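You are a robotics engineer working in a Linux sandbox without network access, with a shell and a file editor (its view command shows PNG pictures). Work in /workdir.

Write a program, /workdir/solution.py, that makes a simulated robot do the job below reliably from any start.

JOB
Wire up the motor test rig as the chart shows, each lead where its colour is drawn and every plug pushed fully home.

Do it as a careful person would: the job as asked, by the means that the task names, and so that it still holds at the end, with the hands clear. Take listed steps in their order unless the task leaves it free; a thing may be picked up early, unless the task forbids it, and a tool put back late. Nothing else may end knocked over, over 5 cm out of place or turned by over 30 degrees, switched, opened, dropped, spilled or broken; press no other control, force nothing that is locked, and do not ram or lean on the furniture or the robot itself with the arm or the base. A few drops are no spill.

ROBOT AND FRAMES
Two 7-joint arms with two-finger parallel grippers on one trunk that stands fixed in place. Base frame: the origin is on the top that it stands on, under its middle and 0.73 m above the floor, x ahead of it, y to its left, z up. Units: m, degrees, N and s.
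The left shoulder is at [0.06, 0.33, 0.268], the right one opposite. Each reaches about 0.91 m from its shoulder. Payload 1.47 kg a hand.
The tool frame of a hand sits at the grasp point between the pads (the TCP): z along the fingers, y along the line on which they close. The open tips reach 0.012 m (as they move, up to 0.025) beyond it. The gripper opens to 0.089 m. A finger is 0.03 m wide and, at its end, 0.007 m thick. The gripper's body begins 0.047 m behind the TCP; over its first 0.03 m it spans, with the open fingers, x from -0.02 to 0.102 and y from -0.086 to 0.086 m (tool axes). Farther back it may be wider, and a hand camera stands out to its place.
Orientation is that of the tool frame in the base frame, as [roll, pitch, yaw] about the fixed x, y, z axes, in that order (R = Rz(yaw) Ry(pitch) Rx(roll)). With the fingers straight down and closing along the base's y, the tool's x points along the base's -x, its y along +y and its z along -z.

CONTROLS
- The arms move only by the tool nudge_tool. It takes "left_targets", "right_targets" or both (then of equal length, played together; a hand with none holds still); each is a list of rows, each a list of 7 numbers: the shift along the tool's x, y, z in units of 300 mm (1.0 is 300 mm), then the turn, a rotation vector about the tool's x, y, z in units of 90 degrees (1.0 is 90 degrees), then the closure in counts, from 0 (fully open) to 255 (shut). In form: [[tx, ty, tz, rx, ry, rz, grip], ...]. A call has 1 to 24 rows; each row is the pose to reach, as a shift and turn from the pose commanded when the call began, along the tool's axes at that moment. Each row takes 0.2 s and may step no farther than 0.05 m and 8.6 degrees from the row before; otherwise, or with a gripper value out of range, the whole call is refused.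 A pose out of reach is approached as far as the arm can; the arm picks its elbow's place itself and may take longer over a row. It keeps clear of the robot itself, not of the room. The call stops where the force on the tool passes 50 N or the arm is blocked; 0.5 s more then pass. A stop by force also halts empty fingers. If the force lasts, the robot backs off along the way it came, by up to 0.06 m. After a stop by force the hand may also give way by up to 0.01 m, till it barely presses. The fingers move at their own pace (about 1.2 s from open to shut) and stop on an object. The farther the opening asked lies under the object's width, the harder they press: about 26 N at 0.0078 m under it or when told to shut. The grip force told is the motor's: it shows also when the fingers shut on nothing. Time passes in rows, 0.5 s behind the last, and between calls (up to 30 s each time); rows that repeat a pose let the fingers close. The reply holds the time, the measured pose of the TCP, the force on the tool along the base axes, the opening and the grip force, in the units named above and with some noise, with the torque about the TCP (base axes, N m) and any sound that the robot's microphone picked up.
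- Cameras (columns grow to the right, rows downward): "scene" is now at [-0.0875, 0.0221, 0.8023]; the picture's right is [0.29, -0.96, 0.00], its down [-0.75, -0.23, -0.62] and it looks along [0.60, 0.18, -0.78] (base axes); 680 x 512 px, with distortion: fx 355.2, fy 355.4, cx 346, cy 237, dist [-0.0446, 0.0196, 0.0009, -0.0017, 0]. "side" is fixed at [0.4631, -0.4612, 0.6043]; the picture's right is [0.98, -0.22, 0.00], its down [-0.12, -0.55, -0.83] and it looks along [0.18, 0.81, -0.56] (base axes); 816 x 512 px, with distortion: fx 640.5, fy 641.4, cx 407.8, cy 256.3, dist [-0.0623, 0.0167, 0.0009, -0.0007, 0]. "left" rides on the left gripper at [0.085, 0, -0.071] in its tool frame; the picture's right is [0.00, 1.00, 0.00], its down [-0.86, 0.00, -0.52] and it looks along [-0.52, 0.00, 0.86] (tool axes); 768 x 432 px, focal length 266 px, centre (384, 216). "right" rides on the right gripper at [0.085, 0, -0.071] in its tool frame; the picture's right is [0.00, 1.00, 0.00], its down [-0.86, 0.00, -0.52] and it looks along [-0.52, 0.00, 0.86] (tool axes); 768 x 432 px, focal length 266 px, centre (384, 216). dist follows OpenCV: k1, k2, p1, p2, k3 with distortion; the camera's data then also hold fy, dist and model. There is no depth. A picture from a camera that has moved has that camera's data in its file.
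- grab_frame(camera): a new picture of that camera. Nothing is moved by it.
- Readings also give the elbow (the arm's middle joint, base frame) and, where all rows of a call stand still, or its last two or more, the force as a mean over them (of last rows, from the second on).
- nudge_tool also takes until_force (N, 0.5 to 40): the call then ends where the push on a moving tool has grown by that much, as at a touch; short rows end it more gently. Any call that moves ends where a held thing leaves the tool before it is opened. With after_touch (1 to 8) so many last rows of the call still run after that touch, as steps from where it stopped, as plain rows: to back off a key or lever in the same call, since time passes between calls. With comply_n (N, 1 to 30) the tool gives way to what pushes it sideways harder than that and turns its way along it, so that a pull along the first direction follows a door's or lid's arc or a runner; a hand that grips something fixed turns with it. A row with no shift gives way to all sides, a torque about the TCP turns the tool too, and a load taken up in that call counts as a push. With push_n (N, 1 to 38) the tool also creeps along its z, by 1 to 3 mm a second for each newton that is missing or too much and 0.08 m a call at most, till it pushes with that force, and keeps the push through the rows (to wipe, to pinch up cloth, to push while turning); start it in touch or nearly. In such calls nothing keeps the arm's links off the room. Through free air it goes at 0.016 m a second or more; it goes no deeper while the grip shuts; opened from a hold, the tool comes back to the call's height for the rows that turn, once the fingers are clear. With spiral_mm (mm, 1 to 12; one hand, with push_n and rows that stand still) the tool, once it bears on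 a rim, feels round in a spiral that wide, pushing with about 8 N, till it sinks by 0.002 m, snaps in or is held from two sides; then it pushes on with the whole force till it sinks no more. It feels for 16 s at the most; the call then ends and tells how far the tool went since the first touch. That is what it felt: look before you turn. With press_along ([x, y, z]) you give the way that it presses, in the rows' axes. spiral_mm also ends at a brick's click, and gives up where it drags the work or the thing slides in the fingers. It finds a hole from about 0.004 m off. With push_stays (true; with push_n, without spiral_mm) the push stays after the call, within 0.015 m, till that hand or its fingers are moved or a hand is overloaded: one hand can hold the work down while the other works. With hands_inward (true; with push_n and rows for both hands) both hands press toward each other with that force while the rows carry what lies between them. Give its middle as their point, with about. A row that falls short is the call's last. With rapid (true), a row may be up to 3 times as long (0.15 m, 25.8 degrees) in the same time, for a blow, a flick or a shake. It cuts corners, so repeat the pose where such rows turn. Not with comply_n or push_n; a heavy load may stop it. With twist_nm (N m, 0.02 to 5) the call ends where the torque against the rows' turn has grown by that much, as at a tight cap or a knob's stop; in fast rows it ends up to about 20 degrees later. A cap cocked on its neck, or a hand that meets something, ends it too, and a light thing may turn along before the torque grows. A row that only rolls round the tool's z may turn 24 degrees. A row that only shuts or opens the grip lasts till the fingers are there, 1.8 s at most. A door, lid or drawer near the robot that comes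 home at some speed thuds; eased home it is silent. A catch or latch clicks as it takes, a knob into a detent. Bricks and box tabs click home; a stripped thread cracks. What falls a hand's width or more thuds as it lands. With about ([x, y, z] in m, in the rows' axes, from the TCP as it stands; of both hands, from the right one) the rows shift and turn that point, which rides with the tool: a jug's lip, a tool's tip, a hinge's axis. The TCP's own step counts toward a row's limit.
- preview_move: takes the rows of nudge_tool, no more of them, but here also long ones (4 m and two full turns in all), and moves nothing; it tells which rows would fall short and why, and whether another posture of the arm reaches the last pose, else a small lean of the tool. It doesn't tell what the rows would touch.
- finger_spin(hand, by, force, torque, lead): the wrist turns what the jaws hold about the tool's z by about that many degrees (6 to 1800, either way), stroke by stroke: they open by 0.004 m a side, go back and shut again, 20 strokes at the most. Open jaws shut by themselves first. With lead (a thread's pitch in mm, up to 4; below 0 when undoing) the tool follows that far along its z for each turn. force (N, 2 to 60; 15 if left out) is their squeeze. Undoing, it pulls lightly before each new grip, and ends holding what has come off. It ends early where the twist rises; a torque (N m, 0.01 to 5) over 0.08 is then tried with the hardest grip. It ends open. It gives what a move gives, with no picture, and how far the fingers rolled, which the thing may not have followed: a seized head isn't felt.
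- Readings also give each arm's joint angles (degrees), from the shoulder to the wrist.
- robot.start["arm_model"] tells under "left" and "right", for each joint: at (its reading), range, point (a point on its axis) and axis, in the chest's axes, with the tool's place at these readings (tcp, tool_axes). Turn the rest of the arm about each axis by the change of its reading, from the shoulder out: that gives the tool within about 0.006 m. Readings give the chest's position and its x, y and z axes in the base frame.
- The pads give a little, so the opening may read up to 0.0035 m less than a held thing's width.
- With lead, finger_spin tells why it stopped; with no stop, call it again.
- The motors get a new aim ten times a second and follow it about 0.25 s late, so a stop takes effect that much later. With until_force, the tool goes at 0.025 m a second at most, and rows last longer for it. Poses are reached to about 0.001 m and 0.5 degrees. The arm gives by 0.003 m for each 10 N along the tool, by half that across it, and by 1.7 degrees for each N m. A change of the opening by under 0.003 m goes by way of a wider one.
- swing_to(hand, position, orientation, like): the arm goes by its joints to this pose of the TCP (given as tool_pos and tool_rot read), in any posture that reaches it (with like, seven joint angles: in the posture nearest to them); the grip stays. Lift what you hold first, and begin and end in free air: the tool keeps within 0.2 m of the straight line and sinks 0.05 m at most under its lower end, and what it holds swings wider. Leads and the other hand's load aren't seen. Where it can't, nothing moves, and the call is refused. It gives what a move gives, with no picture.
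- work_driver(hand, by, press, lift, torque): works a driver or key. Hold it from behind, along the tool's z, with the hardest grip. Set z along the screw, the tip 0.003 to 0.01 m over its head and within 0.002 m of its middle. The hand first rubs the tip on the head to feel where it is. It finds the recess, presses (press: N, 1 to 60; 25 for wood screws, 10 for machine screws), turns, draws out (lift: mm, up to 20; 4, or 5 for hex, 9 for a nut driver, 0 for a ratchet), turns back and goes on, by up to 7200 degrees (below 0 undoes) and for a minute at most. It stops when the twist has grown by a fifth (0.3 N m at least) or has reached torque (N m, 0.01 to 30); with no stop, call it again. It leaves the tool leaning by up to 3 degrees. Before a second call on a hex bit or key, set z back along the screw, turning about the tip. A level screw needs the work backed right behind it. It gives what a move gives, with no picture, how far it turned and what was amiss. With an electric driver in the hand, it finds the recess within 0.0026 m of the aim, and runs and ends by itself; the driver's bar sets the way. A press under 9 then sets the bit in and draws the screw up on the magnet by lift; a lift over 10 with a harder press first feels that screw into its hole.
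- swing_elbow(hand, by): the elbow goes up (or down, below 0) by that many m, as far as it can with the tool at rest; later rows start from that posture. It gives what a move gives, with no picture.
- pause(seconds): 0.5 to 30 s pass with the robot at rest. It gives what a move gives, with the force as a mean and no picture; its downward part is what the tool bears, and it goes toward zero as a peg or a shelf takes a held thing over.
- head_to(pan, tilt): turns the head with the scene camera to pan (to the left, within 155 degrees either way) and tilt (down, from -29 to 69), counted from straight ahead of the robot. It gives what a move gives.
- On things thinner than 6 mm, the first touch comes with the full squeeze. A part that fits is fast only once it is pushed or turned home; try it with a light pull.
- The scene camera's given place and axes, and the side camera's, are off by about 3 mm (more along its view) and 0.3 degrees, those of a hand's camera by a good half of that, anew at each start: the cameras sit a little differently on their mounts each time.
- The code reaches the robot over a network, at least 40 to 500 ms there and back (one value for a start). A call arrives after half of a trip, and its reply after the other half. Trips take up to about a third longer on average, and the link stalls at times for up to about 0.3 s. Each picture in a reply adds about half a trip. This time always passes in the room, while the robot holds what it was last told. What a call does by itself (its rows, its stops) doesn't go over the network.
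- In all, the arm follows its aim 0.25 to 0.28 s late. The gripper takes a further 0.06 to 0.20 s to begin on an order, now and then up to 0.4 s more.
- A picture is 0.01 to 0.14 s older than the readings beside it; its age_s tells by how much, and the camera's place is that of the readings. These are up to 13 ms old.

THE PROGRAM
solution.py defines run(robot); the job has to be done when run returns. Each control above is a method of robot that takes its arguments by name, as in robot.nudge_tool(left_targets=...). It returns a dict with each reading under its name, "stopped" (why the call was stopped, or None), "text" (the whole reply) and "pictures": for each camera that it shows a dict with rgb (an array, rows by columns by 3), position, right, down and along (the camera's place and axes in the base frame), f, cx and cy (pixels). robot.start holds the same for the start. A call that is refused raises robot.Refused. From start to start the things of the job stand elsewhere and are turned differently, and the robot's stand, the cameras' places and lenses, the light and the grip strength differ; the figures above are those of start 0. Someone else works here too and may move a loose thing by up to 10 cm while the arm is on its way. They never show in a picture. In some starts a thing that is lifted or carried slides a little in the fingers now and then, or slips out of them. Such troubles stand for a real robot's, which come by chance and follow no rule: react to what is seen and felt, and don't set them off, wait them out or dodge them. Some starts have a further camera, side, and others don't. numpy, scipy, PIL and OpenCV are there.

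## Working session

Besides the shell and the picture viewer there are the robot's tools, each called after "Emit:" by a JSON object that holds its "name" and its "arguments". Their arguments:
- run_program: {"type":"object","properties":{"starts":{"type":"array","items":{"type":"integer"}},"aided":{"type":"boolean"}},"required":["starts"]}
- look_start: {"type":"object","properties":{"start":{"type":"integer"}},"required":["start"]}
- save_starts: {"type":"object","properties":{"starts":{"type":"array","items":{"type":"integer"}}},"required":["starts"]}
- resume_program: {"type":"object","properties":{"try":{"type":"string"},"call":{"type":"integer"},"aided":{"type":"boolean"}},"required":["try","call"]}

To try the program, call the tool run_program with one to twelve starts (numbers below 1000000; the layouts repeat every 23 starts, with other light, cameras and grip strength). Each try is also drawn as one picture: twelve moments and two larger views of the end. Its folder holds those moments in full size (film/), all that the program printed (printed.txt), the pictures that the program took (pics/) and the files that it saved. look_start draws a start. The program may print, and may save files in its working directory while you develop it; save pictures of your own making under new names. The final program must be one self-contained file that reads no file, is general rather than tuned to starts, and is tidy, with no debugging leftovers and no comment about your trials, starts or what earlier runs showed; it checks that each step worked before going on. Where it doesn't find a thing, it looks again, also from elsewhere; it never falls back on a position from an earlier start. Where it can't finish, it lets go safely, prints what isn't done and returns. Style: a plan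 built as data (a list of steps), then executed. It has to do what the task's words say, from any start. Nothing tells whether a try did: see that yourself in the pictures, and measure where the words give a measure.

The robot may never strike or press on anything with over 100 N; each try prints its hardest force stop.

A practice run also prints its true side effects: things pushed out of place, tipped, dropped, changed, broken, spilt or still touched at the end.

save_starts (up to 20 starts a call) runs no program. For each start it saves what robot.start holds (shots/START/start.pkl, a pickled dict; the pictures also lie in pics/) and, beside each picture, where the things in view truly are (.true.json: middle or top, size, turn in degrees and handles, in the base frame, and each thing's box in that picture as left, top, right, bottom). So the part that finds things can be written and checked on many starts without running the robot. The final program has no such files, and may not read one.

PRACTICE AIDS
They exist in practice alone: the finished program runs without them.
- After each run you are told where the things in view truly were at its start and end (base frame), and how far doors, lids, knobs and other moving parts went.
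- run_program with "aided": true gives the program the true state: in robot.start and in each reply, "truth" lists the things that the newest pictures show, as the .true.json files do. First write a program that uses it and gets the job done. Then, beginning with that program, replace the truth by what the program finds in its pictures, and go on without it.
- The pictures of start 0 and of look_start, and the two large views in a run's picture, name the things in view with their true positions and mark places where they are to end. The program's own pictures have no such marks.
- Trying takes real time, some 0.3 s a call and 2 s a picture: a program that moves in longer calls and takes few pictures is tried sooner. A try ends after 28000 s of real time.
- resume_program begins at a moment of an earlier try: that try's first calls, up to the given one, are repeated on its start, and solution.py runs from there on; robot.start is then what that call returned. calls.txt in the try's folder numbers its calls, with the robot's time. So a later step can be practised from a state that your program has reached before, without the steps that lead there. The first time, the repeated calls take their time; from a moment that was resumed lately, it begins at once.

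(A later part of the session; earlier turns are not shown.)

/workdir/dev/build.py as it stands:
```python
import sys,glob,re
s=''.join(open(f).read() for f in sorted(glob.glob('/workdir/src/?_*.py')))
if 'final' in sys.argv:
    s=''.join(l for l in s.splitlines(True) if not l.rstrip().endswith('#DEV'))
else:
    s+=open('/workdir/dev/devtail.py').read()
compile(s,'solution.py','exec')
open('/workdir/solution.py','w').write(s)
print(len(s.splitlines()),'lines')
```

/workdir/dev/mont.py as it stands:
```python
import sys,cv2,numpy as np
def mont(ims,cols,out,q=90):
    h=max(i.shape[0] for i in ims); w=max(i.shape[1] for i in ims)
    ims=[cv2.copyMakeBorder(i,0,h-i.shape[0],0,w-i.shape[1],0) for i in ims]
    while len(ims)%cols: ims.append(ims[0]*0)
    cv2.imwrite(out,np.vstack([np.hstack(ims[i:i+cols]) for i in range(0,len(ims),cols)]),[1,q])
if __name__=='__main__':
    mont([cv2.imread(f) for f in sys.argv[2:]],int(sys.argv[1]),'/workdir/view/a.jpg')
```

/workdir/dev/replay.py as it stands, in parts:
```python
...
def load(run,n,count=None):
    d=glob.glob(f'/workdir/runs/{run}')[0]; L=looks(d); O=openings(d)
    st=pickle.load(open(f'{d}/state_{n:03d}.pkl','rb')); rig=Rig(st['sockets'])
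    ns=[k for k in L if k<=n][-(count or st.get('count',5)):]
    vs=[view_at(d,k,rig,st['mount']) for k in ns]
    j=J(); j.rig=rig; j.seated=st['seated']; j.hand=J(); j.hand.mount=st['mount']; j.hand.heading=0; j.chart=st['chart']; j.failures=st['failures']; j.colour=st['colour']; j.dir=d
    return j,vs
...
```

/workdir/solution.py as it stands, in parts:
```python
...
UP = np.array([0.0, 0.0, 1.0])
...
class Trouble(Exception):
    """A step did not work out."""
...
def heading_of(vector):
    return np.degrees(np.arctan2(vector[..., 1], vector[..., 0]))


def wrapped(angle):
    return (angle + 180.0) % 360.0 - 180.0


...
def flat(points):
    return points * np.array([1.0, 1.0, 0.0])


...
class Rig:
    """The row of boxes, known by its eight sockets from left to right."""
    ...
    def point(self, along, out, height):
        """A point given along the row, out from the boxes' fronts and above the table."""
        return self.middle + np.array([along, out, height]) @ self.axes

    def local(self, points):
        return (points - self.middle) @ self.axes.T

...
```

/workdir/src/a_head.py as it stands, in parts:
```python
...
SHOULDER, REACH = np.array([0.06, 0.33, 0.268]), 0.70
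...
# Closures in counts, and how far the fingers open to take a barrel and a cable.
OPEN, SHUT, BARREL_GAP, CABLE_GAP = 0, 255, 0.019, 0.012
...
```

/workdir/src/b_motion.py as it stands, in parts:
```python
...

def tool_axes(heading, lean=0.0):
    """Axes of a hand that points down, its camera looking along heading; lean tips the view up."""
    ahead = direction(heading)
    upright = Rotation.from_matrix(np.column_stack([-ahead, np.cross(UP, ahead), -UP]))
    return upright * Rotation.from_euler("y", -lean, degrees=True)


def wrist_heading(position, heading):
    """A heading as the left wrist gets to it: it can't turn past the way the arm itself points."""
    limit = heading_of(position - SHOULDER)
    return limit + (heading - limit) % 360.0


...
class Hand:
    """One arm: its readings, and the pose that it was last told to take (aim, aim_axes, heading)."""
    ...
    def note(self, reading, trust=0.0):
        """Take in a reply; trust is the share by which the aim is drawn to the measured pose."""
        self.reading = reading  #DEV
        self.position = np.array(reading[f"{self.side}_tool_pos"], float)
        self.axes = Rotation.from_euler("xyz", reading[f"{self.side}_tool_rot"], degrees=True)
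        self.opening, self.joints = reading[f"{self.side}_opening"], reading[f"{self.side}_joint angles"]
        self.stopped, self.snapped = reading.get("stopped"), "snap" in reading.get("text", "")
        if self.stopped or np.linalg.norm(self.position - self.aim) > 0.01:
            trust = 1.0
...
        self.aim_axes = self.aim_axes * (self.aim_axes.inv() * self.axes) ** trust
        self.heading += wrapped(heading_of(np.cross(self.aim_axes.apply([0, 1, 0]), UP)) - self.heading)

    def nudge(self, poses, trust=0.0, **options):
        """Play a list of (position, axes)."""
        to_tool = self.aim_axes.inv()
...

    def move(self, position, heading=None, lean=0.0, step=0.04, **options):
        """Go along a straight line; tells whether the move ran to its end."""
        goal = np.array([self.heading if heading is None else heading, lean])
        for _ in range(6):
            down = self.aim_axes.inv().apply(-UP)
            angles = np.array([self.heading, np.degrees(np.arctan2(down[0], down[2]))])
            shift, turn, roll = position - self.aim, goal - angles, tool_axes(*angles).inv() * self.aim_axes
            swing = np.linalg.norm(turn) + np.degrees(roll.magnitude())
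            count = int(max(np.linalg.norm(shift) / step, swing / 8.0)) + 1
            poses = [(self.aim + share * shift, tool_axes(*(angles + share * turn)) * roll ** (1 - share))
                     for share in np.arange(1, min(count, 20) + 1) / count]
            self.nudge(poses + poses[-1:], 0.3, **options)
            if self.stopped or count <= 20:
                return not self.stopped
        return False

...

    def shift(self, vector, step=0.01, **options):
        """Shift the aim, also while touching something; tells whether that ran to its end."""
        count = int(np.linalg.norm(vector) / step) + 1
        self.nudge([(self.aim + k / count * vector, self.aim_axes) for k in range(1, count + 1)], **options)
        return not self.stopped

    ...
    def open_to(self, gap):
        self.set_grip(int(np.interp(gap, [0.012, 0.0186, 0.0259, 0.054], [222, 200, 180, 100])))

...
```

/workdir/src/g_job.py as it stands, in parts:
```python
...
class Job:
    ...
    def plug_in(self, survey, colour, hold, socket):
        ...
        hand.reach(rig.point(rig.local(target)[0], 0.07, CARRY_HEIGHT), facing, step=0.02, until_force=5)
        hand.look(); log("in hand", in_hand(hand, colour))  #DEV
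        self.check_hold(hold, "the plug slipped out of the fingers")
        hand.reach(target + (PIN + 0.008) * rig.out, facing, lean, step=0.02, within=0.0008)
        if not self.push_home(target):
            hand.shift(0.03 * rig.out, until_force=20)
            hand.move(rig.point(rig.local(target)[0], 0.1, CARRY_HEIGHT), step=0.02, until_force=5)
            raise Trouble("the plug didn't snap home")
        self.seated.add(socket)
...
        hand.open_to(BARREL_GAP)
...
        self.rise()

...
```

Emit:
{"name": "resume_program", "arguments": {"try": "013_start14", "call": 85}}

```text
start 14: the program ran to its end; ended at 152 s after 8 calls; force stops 0; side effects: none; picture: runs/014_start14/film.png
truly, at the start (base frame, m): red test lead middle [0.417, 0.113, 0.003]; red test plug middle [0.537, 0.123, 0.006], turned -155.0 degrees; red test plug middle [0.518, 0.159, 0.006], turned 11.0 degrees; yellow test lead middle [0.45, 0.198, 0.004]; yellow test plug middle [0.542, 0.267, 0.006], turned -49.0 degrees; yellow test plug middle [0.512, 0.297, 0.006], turned -51.0 degrees; green test lead middle [0.668, 0.337, 0.003]; green test plug middle [0.62, 0.211, 0.006], turned 60.0 degrees; green test plug middle [0.583, 0.232, 0.006], turned 90.0 degrees; black test lead middle [0.767, 0.433, 0.002]; black test plug middle [0.682, 0.327, 0.006], turned 62.0 degrees; black test plug middle [0.654, 0.358, 0.006], turned 60.0 degrees; wiring chart middle [0.329, 0.534, 0.133], turned 61.0 degrees
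truly, at the end (base frame, m): red test lead middle [0.417, 0.113, 0.003]; red test plug middle [0.537, 0.123, 0.006], turned -155.0 degrees; red test plug middle [0.518, 0.159, 0.006], turned 11.0 degrees; yellow test lead middle [0.45, 0.198, 0.004]; yellow test plug middle [0.542, 0.267, 0.006], turned -49.0 degrees; yellow test plug middle [0.512, 0.297, 0.006], turned -51.0 degrees; green test lead middle [0.721, 0.36, 0.019]; green test plug middle [0.594, 0.417, 0.042], turned -179.0 degrees; green test plug middle [0.652, 0.475, 0.042], turned 178.0 degrees; black test lead middle [0.767, 0.433, 0.002]; black test plug middle [0.682, 0.327, 0.006], turned 56.0 degrees; black test plug middle [0.654, 0.358, 0.006], turned 42.0 degrees; wiring chart middle [0.329, 0.534, 0.133], turned 61.0 degrees
start [714.2 134.9  64. ] [-179.4, -1.5, -45.7] [ 5.2 17.5 -7.8] 0.0113 None
_elbow: [0.2234, 0.4115, 0.5014]
right_tool_pos: [0.4177, -0.2206, 0.332]
right_tool_rot: [180.0, 0.0, -180.0]
right_wrist_force: [0.7, 0.2, -0.3]
right_mean force: [-0.02, -0.06, -0.09]
right_wrist_torque: [0.01, -0.02, 0.01]
right_opening: 0.0889
right_gripper_force: 0.1
right_joint angles: [21.3, -20.4, -3.5, 120.2, -1.3, 80.2, -161.8]
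right_elbow: [0.0117, -0.3529, 0.5577]
left joints allow a turn about the tool's z of: [160.0, -270.0]
chest position: [0.0, -0.0001, 0.268]
chest axes: [[1.0, 0.0, -0.0001], [0.0, 1.0, -0.0001], [0.0001, 0.0001, 1.0]]
head pan, tilt: [11.5, 51.5]
heard: snap
pause [714.1 134.8  64. ] [-179.4, -1.5, -45.7] [ 6.  18.  -7.3] 0.0113 None
zero [714.1 134.8  64. ] [-179.4, -1.5, -45.7] [ 5.9 17.7 -8.1] 0.0113 None
open [714.2 135.   63.9] [-179.4, -1.5, -45.6] [-0.7  0.3  0.4] 0.0191 None
zero [714.2 135.   63.9] [-179.4, -1.5, -45.6] [ 0.1 -0.4  0.2] 0.0191 None
back 5 [715.1 129.9  63.3] [-179.6, -0.1, -45.2] [1.1 3.6 0.3] 0.0187 None
back 5 [715.  134.4  62.4] [-179.7, -0.1, -45.2] [-0.1  0.1 -0.4] 0.0194 None
up 5 [714.1 133.9  67.2] [-179.7, -0.1, -45.2] [ 0.2 -0.2 -0.2] 0.0194 None
up 40 [712.9 133.9 107.8] [-179.8, 0.0, -45.1] [0.6 0.8 0.1] 0.0194 None
```

```bash
cd /workdir; python3 - <<'E'
s=open('src/b_motion.py').read()
s=s.replace('''        self.aim = self.aim + trust * (self.position - self.aim)
''','''        bent = GIVE * np.array(reading[f"{self.side}_wrist_force"]) * (trust == 1.0)
        self.aim = self.aim + trust * (self.position - bent - self.aim)
''')
s=s.replace('''        self.nudge([(self.aim, self.aim_axes)] * 12, 1.0, push_n=force, press_along=[-1, 0, 0], **options)
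''','''        axes = self.aim_axes
        self.nudge([(self.aim, axes)] * 12, 1.0, push_n=force, press_along=[-1, 0, 0], **options)
        ahead = axes.apply([-1, 0, 0])
        self.aim, self.aim_axes = self.position + ahead * (ahead @ (self.aim - self.position)), axes
''')
open('src/b_motion.py','w').write(s)
s=open('src/a_head.py').read()
s=s.replace('''# Closures in counts''','''# How far the arm gives for each newton.
GIVE = 0.0005
# Closures in counts''')
open('src/a_head.py','w').write(s)
s=open('src/g_job.py').read()
s=s.replace('''        self.seated.add(socket)
        hand.open_to(BARREL_GAP)
''','''        self.seated.add(socket)
        hand.shift(0.8 * (hand.position - hand.aim))
        hand.open_to(BARREL_GAP)
        hand.shift(hand.position + 0.005 * rig.out - hand.aim, step=0.02)
''')
open('src/g_job.py','w').write(s)
E
python3 dev/build.py
cat > dev/maps.py <<'E'
# usage: maps.py COLS run:n,n,... | run:all
import sys,glob,cv2
sys.path.insert(0,'/workdir/dev')
from mont import mont
ims=[]
for a in sys.argv[2:]:
    run,sel=a.split(':'); d=glob.glob(f'/workdir/runs/{run}')[0]; fs=sorted(glob.glob(d+'/map_*.png'),key=lambda f:int(f.split('_')[-1][:-4]))
    if sel=='last': fs=fs[-1:]
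    elif '-' in sel: lo,hi=map(int,sel.split('-')); fs=[f for f in fs if lo<=int(f.split('_')[-1][:-4])<=hi]
    elif sel!='all': fs=[f for f in fs if int(f.split('_')[-1][:-4]) in map(int,sel.split(','))]
    for f in fs:
        im=cv2.imread(f)[80:350,160:880].copy(); cv2.putText(im,run.split('start')[1]+':'+f.split('_')[-1][:-4],(3,262),0,0.6,(255,255,255),1); im[-1]=90; im[:,-1]=90; ims.append(im)
mont(ims,int(sys.argv[1]),'/workdir/view/a.jpg')
E
python3 dev/maps.py 2 013_start8:59-198
```

```text
1186 lines
```

View /workdir/view/a.jpg

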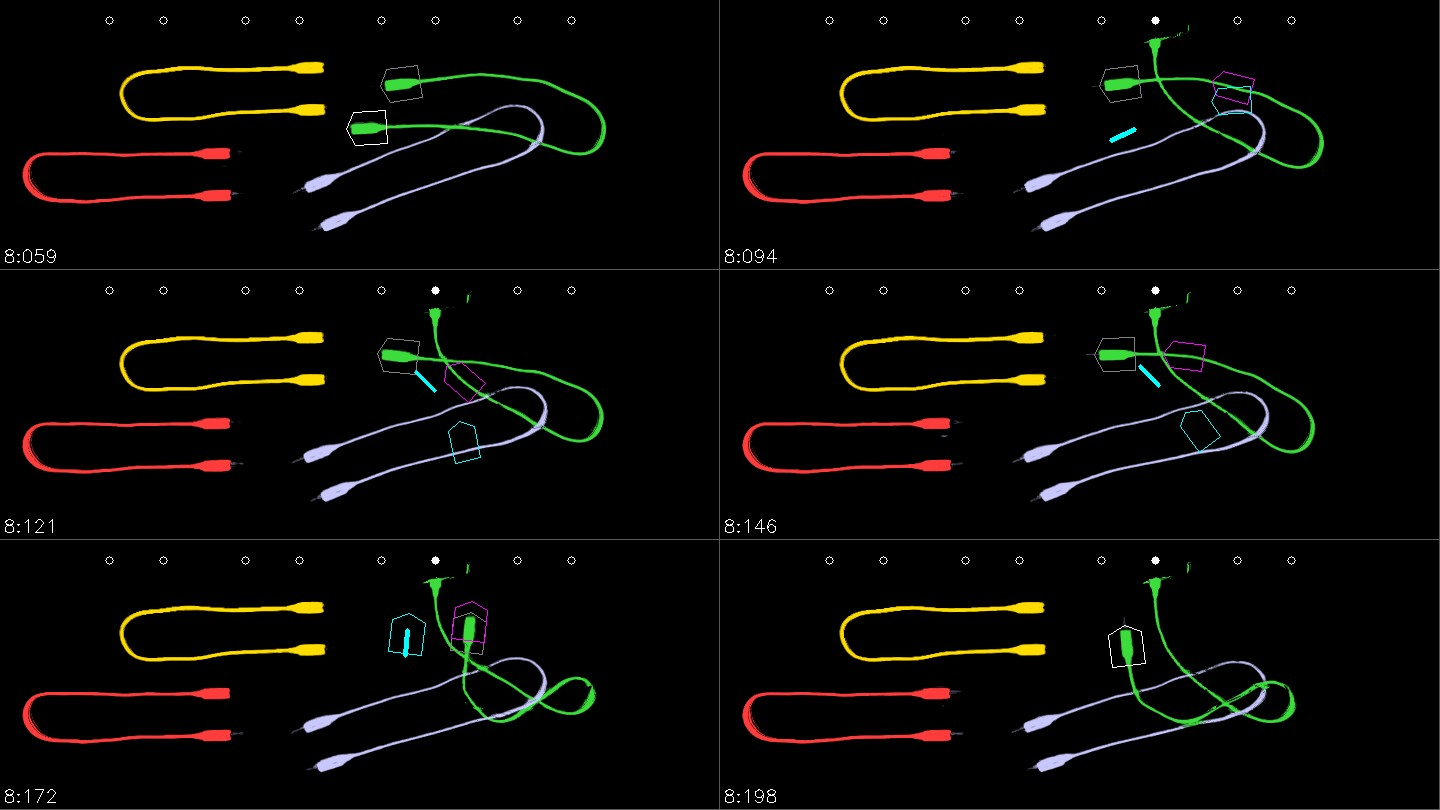

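```bash
cd /workdir; python3 - <<'E'
s=open('src/b_motion.py').read()
a=s.index('def tool_axes'); b=s.index('def wrist_heading')
s=s[:a]+'''POINTING_DOWN = Rotation.from_euler("y", 180, degrees=True)


def tool_axes(heading, lean=0.0, roll=0.0):
    """Axes of a hand that points down, its camera looking along heading.

    lean tips the view up, and roll tips the hand over to its right.
    """
    return Rotation.from_euler("ZYX", [heading, -lean, roll], degrees=True) * POINTING_DOWN


'''+s[b:]
s=s.replace('''        self.heading += wrapped(heading_of(np.cross(self.aim_axes.apply([0, 1, 0]), UP)) - self.heading)
''','''        heading, droop, self.roll = (self.aim_axes * POINTING_DOWN).as_euler("ZYX", degrees=True)
        self.heading, self.lean = self.heading + wrapped(heading - self.heading), -droop
''')
a=s.index('    def move('); b=s.index('    def shift(')
s=s[:a]+'''    def move(self, position, heading, lean=0.0, roll=0.0, step=0.04, **options):
        """Go along a straight line; tells whether the move ran to its end."""
        for _ in range(6):
            angles = np.array([self.heading, self.lean, self.roll])
            shift, turn = position - self.aim, [heading, lean, roll] - angles
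            count = int(max(np.linalg.norm(shift) / step, abs(turn).sum() / 8.4)) + 1
            poses = [(self.aim + share * shift, tool_axes(*(angles + share * turn)))
                     for share in np.arange(1, min(count, 20) + 1) / count]
            self.nudge(poses + poses[-1:], 0.3, **options)
            if self.stopped or count <= 20:
                return not self.stopped
        return False

    def reach(self, position, heading, lean=0.0, roll=0.0, within=0.008, **options):
        """Move through free air and make sure of getting there."""
        for _ in range(5):
            if not self.move(position, heading, lean, roll, **options):
                raise Trouble(f"the {self.side} hand was stopped on its way")
            askew = (self.axes.inv() * tool_axes(heading, lean, roll)).magnitude()
            miss = max(np.linalg.norm(position - self.position), 0.04 * askew)
            if miss < within:
                return
        if miss > within + 0.002:
            raise Trouble(f"the {self.side} hand can't reach its place")

'''+s[b:]
open('src/b_motion.py','w').write(s)
E
python3 dev/build.py; cat >> solution.py <<'E'

def run(robot):
    hand=Hand(robot,'left'); hand.heading=wrist_heading(hand.position,hand.heading)
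    rig=Rig(np.array(%s))
    hand.open_to(0.017)
    for heading in (rig.facing+90, rig.facing-90):
      sign=-1 if heading>rig.facing else 1
      hand.reach(rig.point(0.2,0.075,0.145),heading)
      for roll in (0,5,10,15,20,25):
        r=sign*roll
        hand.reach(rig.point(0.2,0.074,0.045),heading,0,r,within=0.002,until_force=5)
        hand.shift(-0.012*UP,until_force=3)
        hand.shift(-0.015*UP,step=0.001,until_force=2.5); z=hand.position[2]
        hand.reach(flat(hand.position)+(z+0.001)*UP,heading,0,r,within=0.001)
        hand.shift(-0.066*rig.out,step=0.003,until_force=3)
        print(round(heading),roll,'touch z',round(z*1000,1),'stop',np.round(rig.local(hand.position)*1000,1),np.round(rig.axes@hand.reading['left_wrist_force'],1),hand.reading['left_wrist_torque'],hand.opening)
        hand.reach(rig.point(0.2,0.074,z+0.002),heading,0,r)
        hand.reach(rig.point(0.2,0.074,0.045),heading,0,r)
      hand.reach(rig.point(0.2,0.075,0.145),heading)
E
python3 - <<'E'
import pickle
s=open('/workdir/solution.py').read()
s=s.replace('np.array(%s)','np.array(%s)'%pickle.load(open('/workdir/runs/013_start14/state_039.pkl','rb'))['sockets'].tolist())
open('/workdir/solution.py','w').write(s)
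E
```

```text
1187 lines
```

Emit:
{"name": "resume_program", "arguments": {"try": "013_start14", "call": 39}}

```text
start 14: the program crashed; ended at 130 s after 50 calls; force stops 0; side effects: none; picture: runs/015_start14/film.png
truly, at the start (base frame, m): red test lead middle [0.417, 0.113, 0.003]; red test plug middle [0.537, 0.123, 0.006], turned -155.0 degrees; red test plug middle [0.518, 0.159, 0.006], turned 11.0 degrees; yellow test lead middle [0.45, 0.198, 0.004]; yellow test plug middle [0.542, 0.267, 0.006], turned -49.0 degrees; yellow test plug middle [0.512, 0.297, 0.006], turned -51.0 degrees; green test lead middle [0.668, 0.337, 0.003]; green test plug middle [0.62, 0.211, 0.006], turned 60.0 degrees; green test plug middle [0.583, 0.232, 0.006], turned 90.0 degrees; black test lead middle [0.767, 0.433, 0.002]; black test plug middle [0.682, 0.327, 0.006], turned 62.0 degrees; black test plug middle [0.654, 0.358, 0.006], turned 60.0 degrees; wiring chart middle [0.329, 0.534, 0.133], turned 61.0 degrees
truly, at the end (base frame, m): red test lead middle [0.417, 0.113, 0.003]; red test plug middle [0.537, 0.123, 0.006], turned -155.0 degrees; red test plug middle [0.518, 0.159, 0.006], turned 11.0 degrees; yellow test lead middle [0.45, 0.198, 0.004]; yellow test plug middle [0.542, 0.267, 0.006], turned -49.0 degrees; yellow test plug middle [0.512, 0.297, 0.006], turned -51.0 degrees; green test lead middle [0.668, 0.337, 0.003]; green test plug middle [0.62, 0.211, 0.006], turned 60.0 degrees; green test plug middle [0.583, 0.232, 0.006], turned 90.0 degrees; black test lead middle [0.767, 0.433, 0.002]; black test plug middle [0.682, 0.327, 0.006], turned 62.0 degrees; black test plug middle [0.654, 0.358, 0.006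], turned 60.0 degrees; wiring chart middle [0.333, 0.544, 0.133], turned 60.0 degrees
225 0 touch z 25.2 stop [198.   60.4  27.2] [-0.   1.  -0.4] [0.0, 0.03, 0.02] 0.0178
225 5 touch z 26.4 stop [200.9  54.9  27.5] [0.1 1.1 0.9] [0.05, 0.06, 0.04] 0.0178
225 10 touch z 27.2 stop [201.1  40.   29.9] [-0.4 -0.1  1.3] [0.07, 0.01, -0.03] 0.0181
225 15 touch z 28.0 stop [199.2  32.2  30.2] [0.2 0.8 1. ] [0.03, 0.06, 0.03] 0.0179
225 20 touch z 28.6 stop [201.1  27.   30.6] [-0.5  1.8 -0.4] [-0.01, -0.02, 0.0] 0.0173
Traceback (most recent call last):
  File "solution.py", line 1201, in run
    hand.reach(flat(hand.position)+(z+0.001)*UP,heading,0,r,within=0.001)
    ~~~~~~~~~~^^^^^^^^^^^^^^^^^^^^^^^^^^^^^^^^^^^^^^^^^^^^^^^^^^^^^^^^^^^
  File "solution.py", line 177, in reach
    raise Trouble(f"the {self.side} hand can't reach its place")
<run_path>.Trouble: the left hand can't reach its place
```

```bash
cd /workdir; cut -c1-200 runs/015_start14/log.txt | awk 'NR%4==3 || NR>44'; ls runs/015_start14/film
```

```text
  .3 t62.2 unz [817.8 189.4  46.3] h225.0 J [-6. 50. -5.] F [ 0.4 -0.8  1.4] op 0.0178 {'until_force': 5}  
  .7 t68.0 unz [818.5 188.3  26.1] h225.0 J [-7. 52. -5.] F [-0.3  1.  -0.5] op 0.0178   
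  .11 t73.1 unz [821.1 188.9  45.3] h225.1 J [-4. 54. -7.] F [-0.1  0.3  0.2] op 0.0178 {'until_force': 5}  
  .15 t79.1 unz [821.  189.   26.7] h225.1 J [-4. 55. -7.] F [ 0.4 -0.4  0.6] op 0.0178   
  .19 t84.7 unz [820.1 189.4  45.6] h224.9 J [-2. 57. -9.] F [ 0.6 -0.   0.7] op 0.0178 {'until_force': 5}  
  .23 t90.4 unz [820.  187.7  28.1] h225.1 J [-2. 59. -9.] F [ 0.  -0.3  0.6] op 0.0178   
  .27 t96.9 unz [819.7 190.2  44.3] h225.0 J [-3. 57. -9.] F [ 0.3 -0.3 -0.2] op 0.0175   
  .31 t102.4 unz [818.2 188.9  28.9] h225.1 J [ -1.  62. -11.] F [0.1 0.5 0.8] op 0.0175   
  .35 t109.5 unz [817.6 189.9  44.8] h225.0 J [ -1.  61. -11.] F [ 0.1 -0.6  0.3] op 0.0178   
  .39 t114.8 unz [821.6 189.6  29.6] h225.0 J [ -0.  70. -12.] F [-0.4 -0.1 -1.5] op 0.0178   
  .43 t122.5 unz [819.1 190.2  45.4] h225.0 J [ -1.  77. -13.] F [-0.8  0.4  0.1] op 0.0177 {'until_force': 5}  ['the left upper arm leant on something, up to 29 N']
  .45 t125.4 unz [819.4 188.2  28.9] h225.1 J [ -0.  77. -14.] F [ 0.   0.4 -0.1] op 0.0177 {'until_force': 2.5} stopped in row 6 (left hand): the force on the tool changed by as much as was asked; th
  .46 t126.4 unz [817.3 187.   29.2] h225.0 J [ -0.  79. -15.] F [ 0.  -0.1  0.9] op 0.0177   
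  .47 t127.4 unz [817.  186.7  29.5] h225.1 J [ -0.  80. -16.] F [-0.7  1.1 -0.3] op 0.0177   
  .48 t128.4 unz [816.7 186.7  29.3] h225.0 J [ -1.  81. -15.] F [-0.1  0.7 -0.3] op 0.0177   
  .49 t129.6 unz [814.9 186.8  29.2] h225.0 J [ -0.  80. -15.] F [-1.2  0.6 -0.4] op 0.0177   
  .50 t130.4 unz [815.  186.7  29.1] h225.0 J [ -0.  80. -15.] F [0.1 0.8 0.3] op 0.0177   ['left hand out of reach, approached as far as the arm can: row 1 (row 1: the arm is stretched; short by 0.00
00_0s.png
01_13s.png
02_26s.png
03_41s.png
04_54s.png
05_68s.png
06_73s.png
07_85s.png
08_96s.png
09_107s.png
10_120s.png
11_130s.png
```

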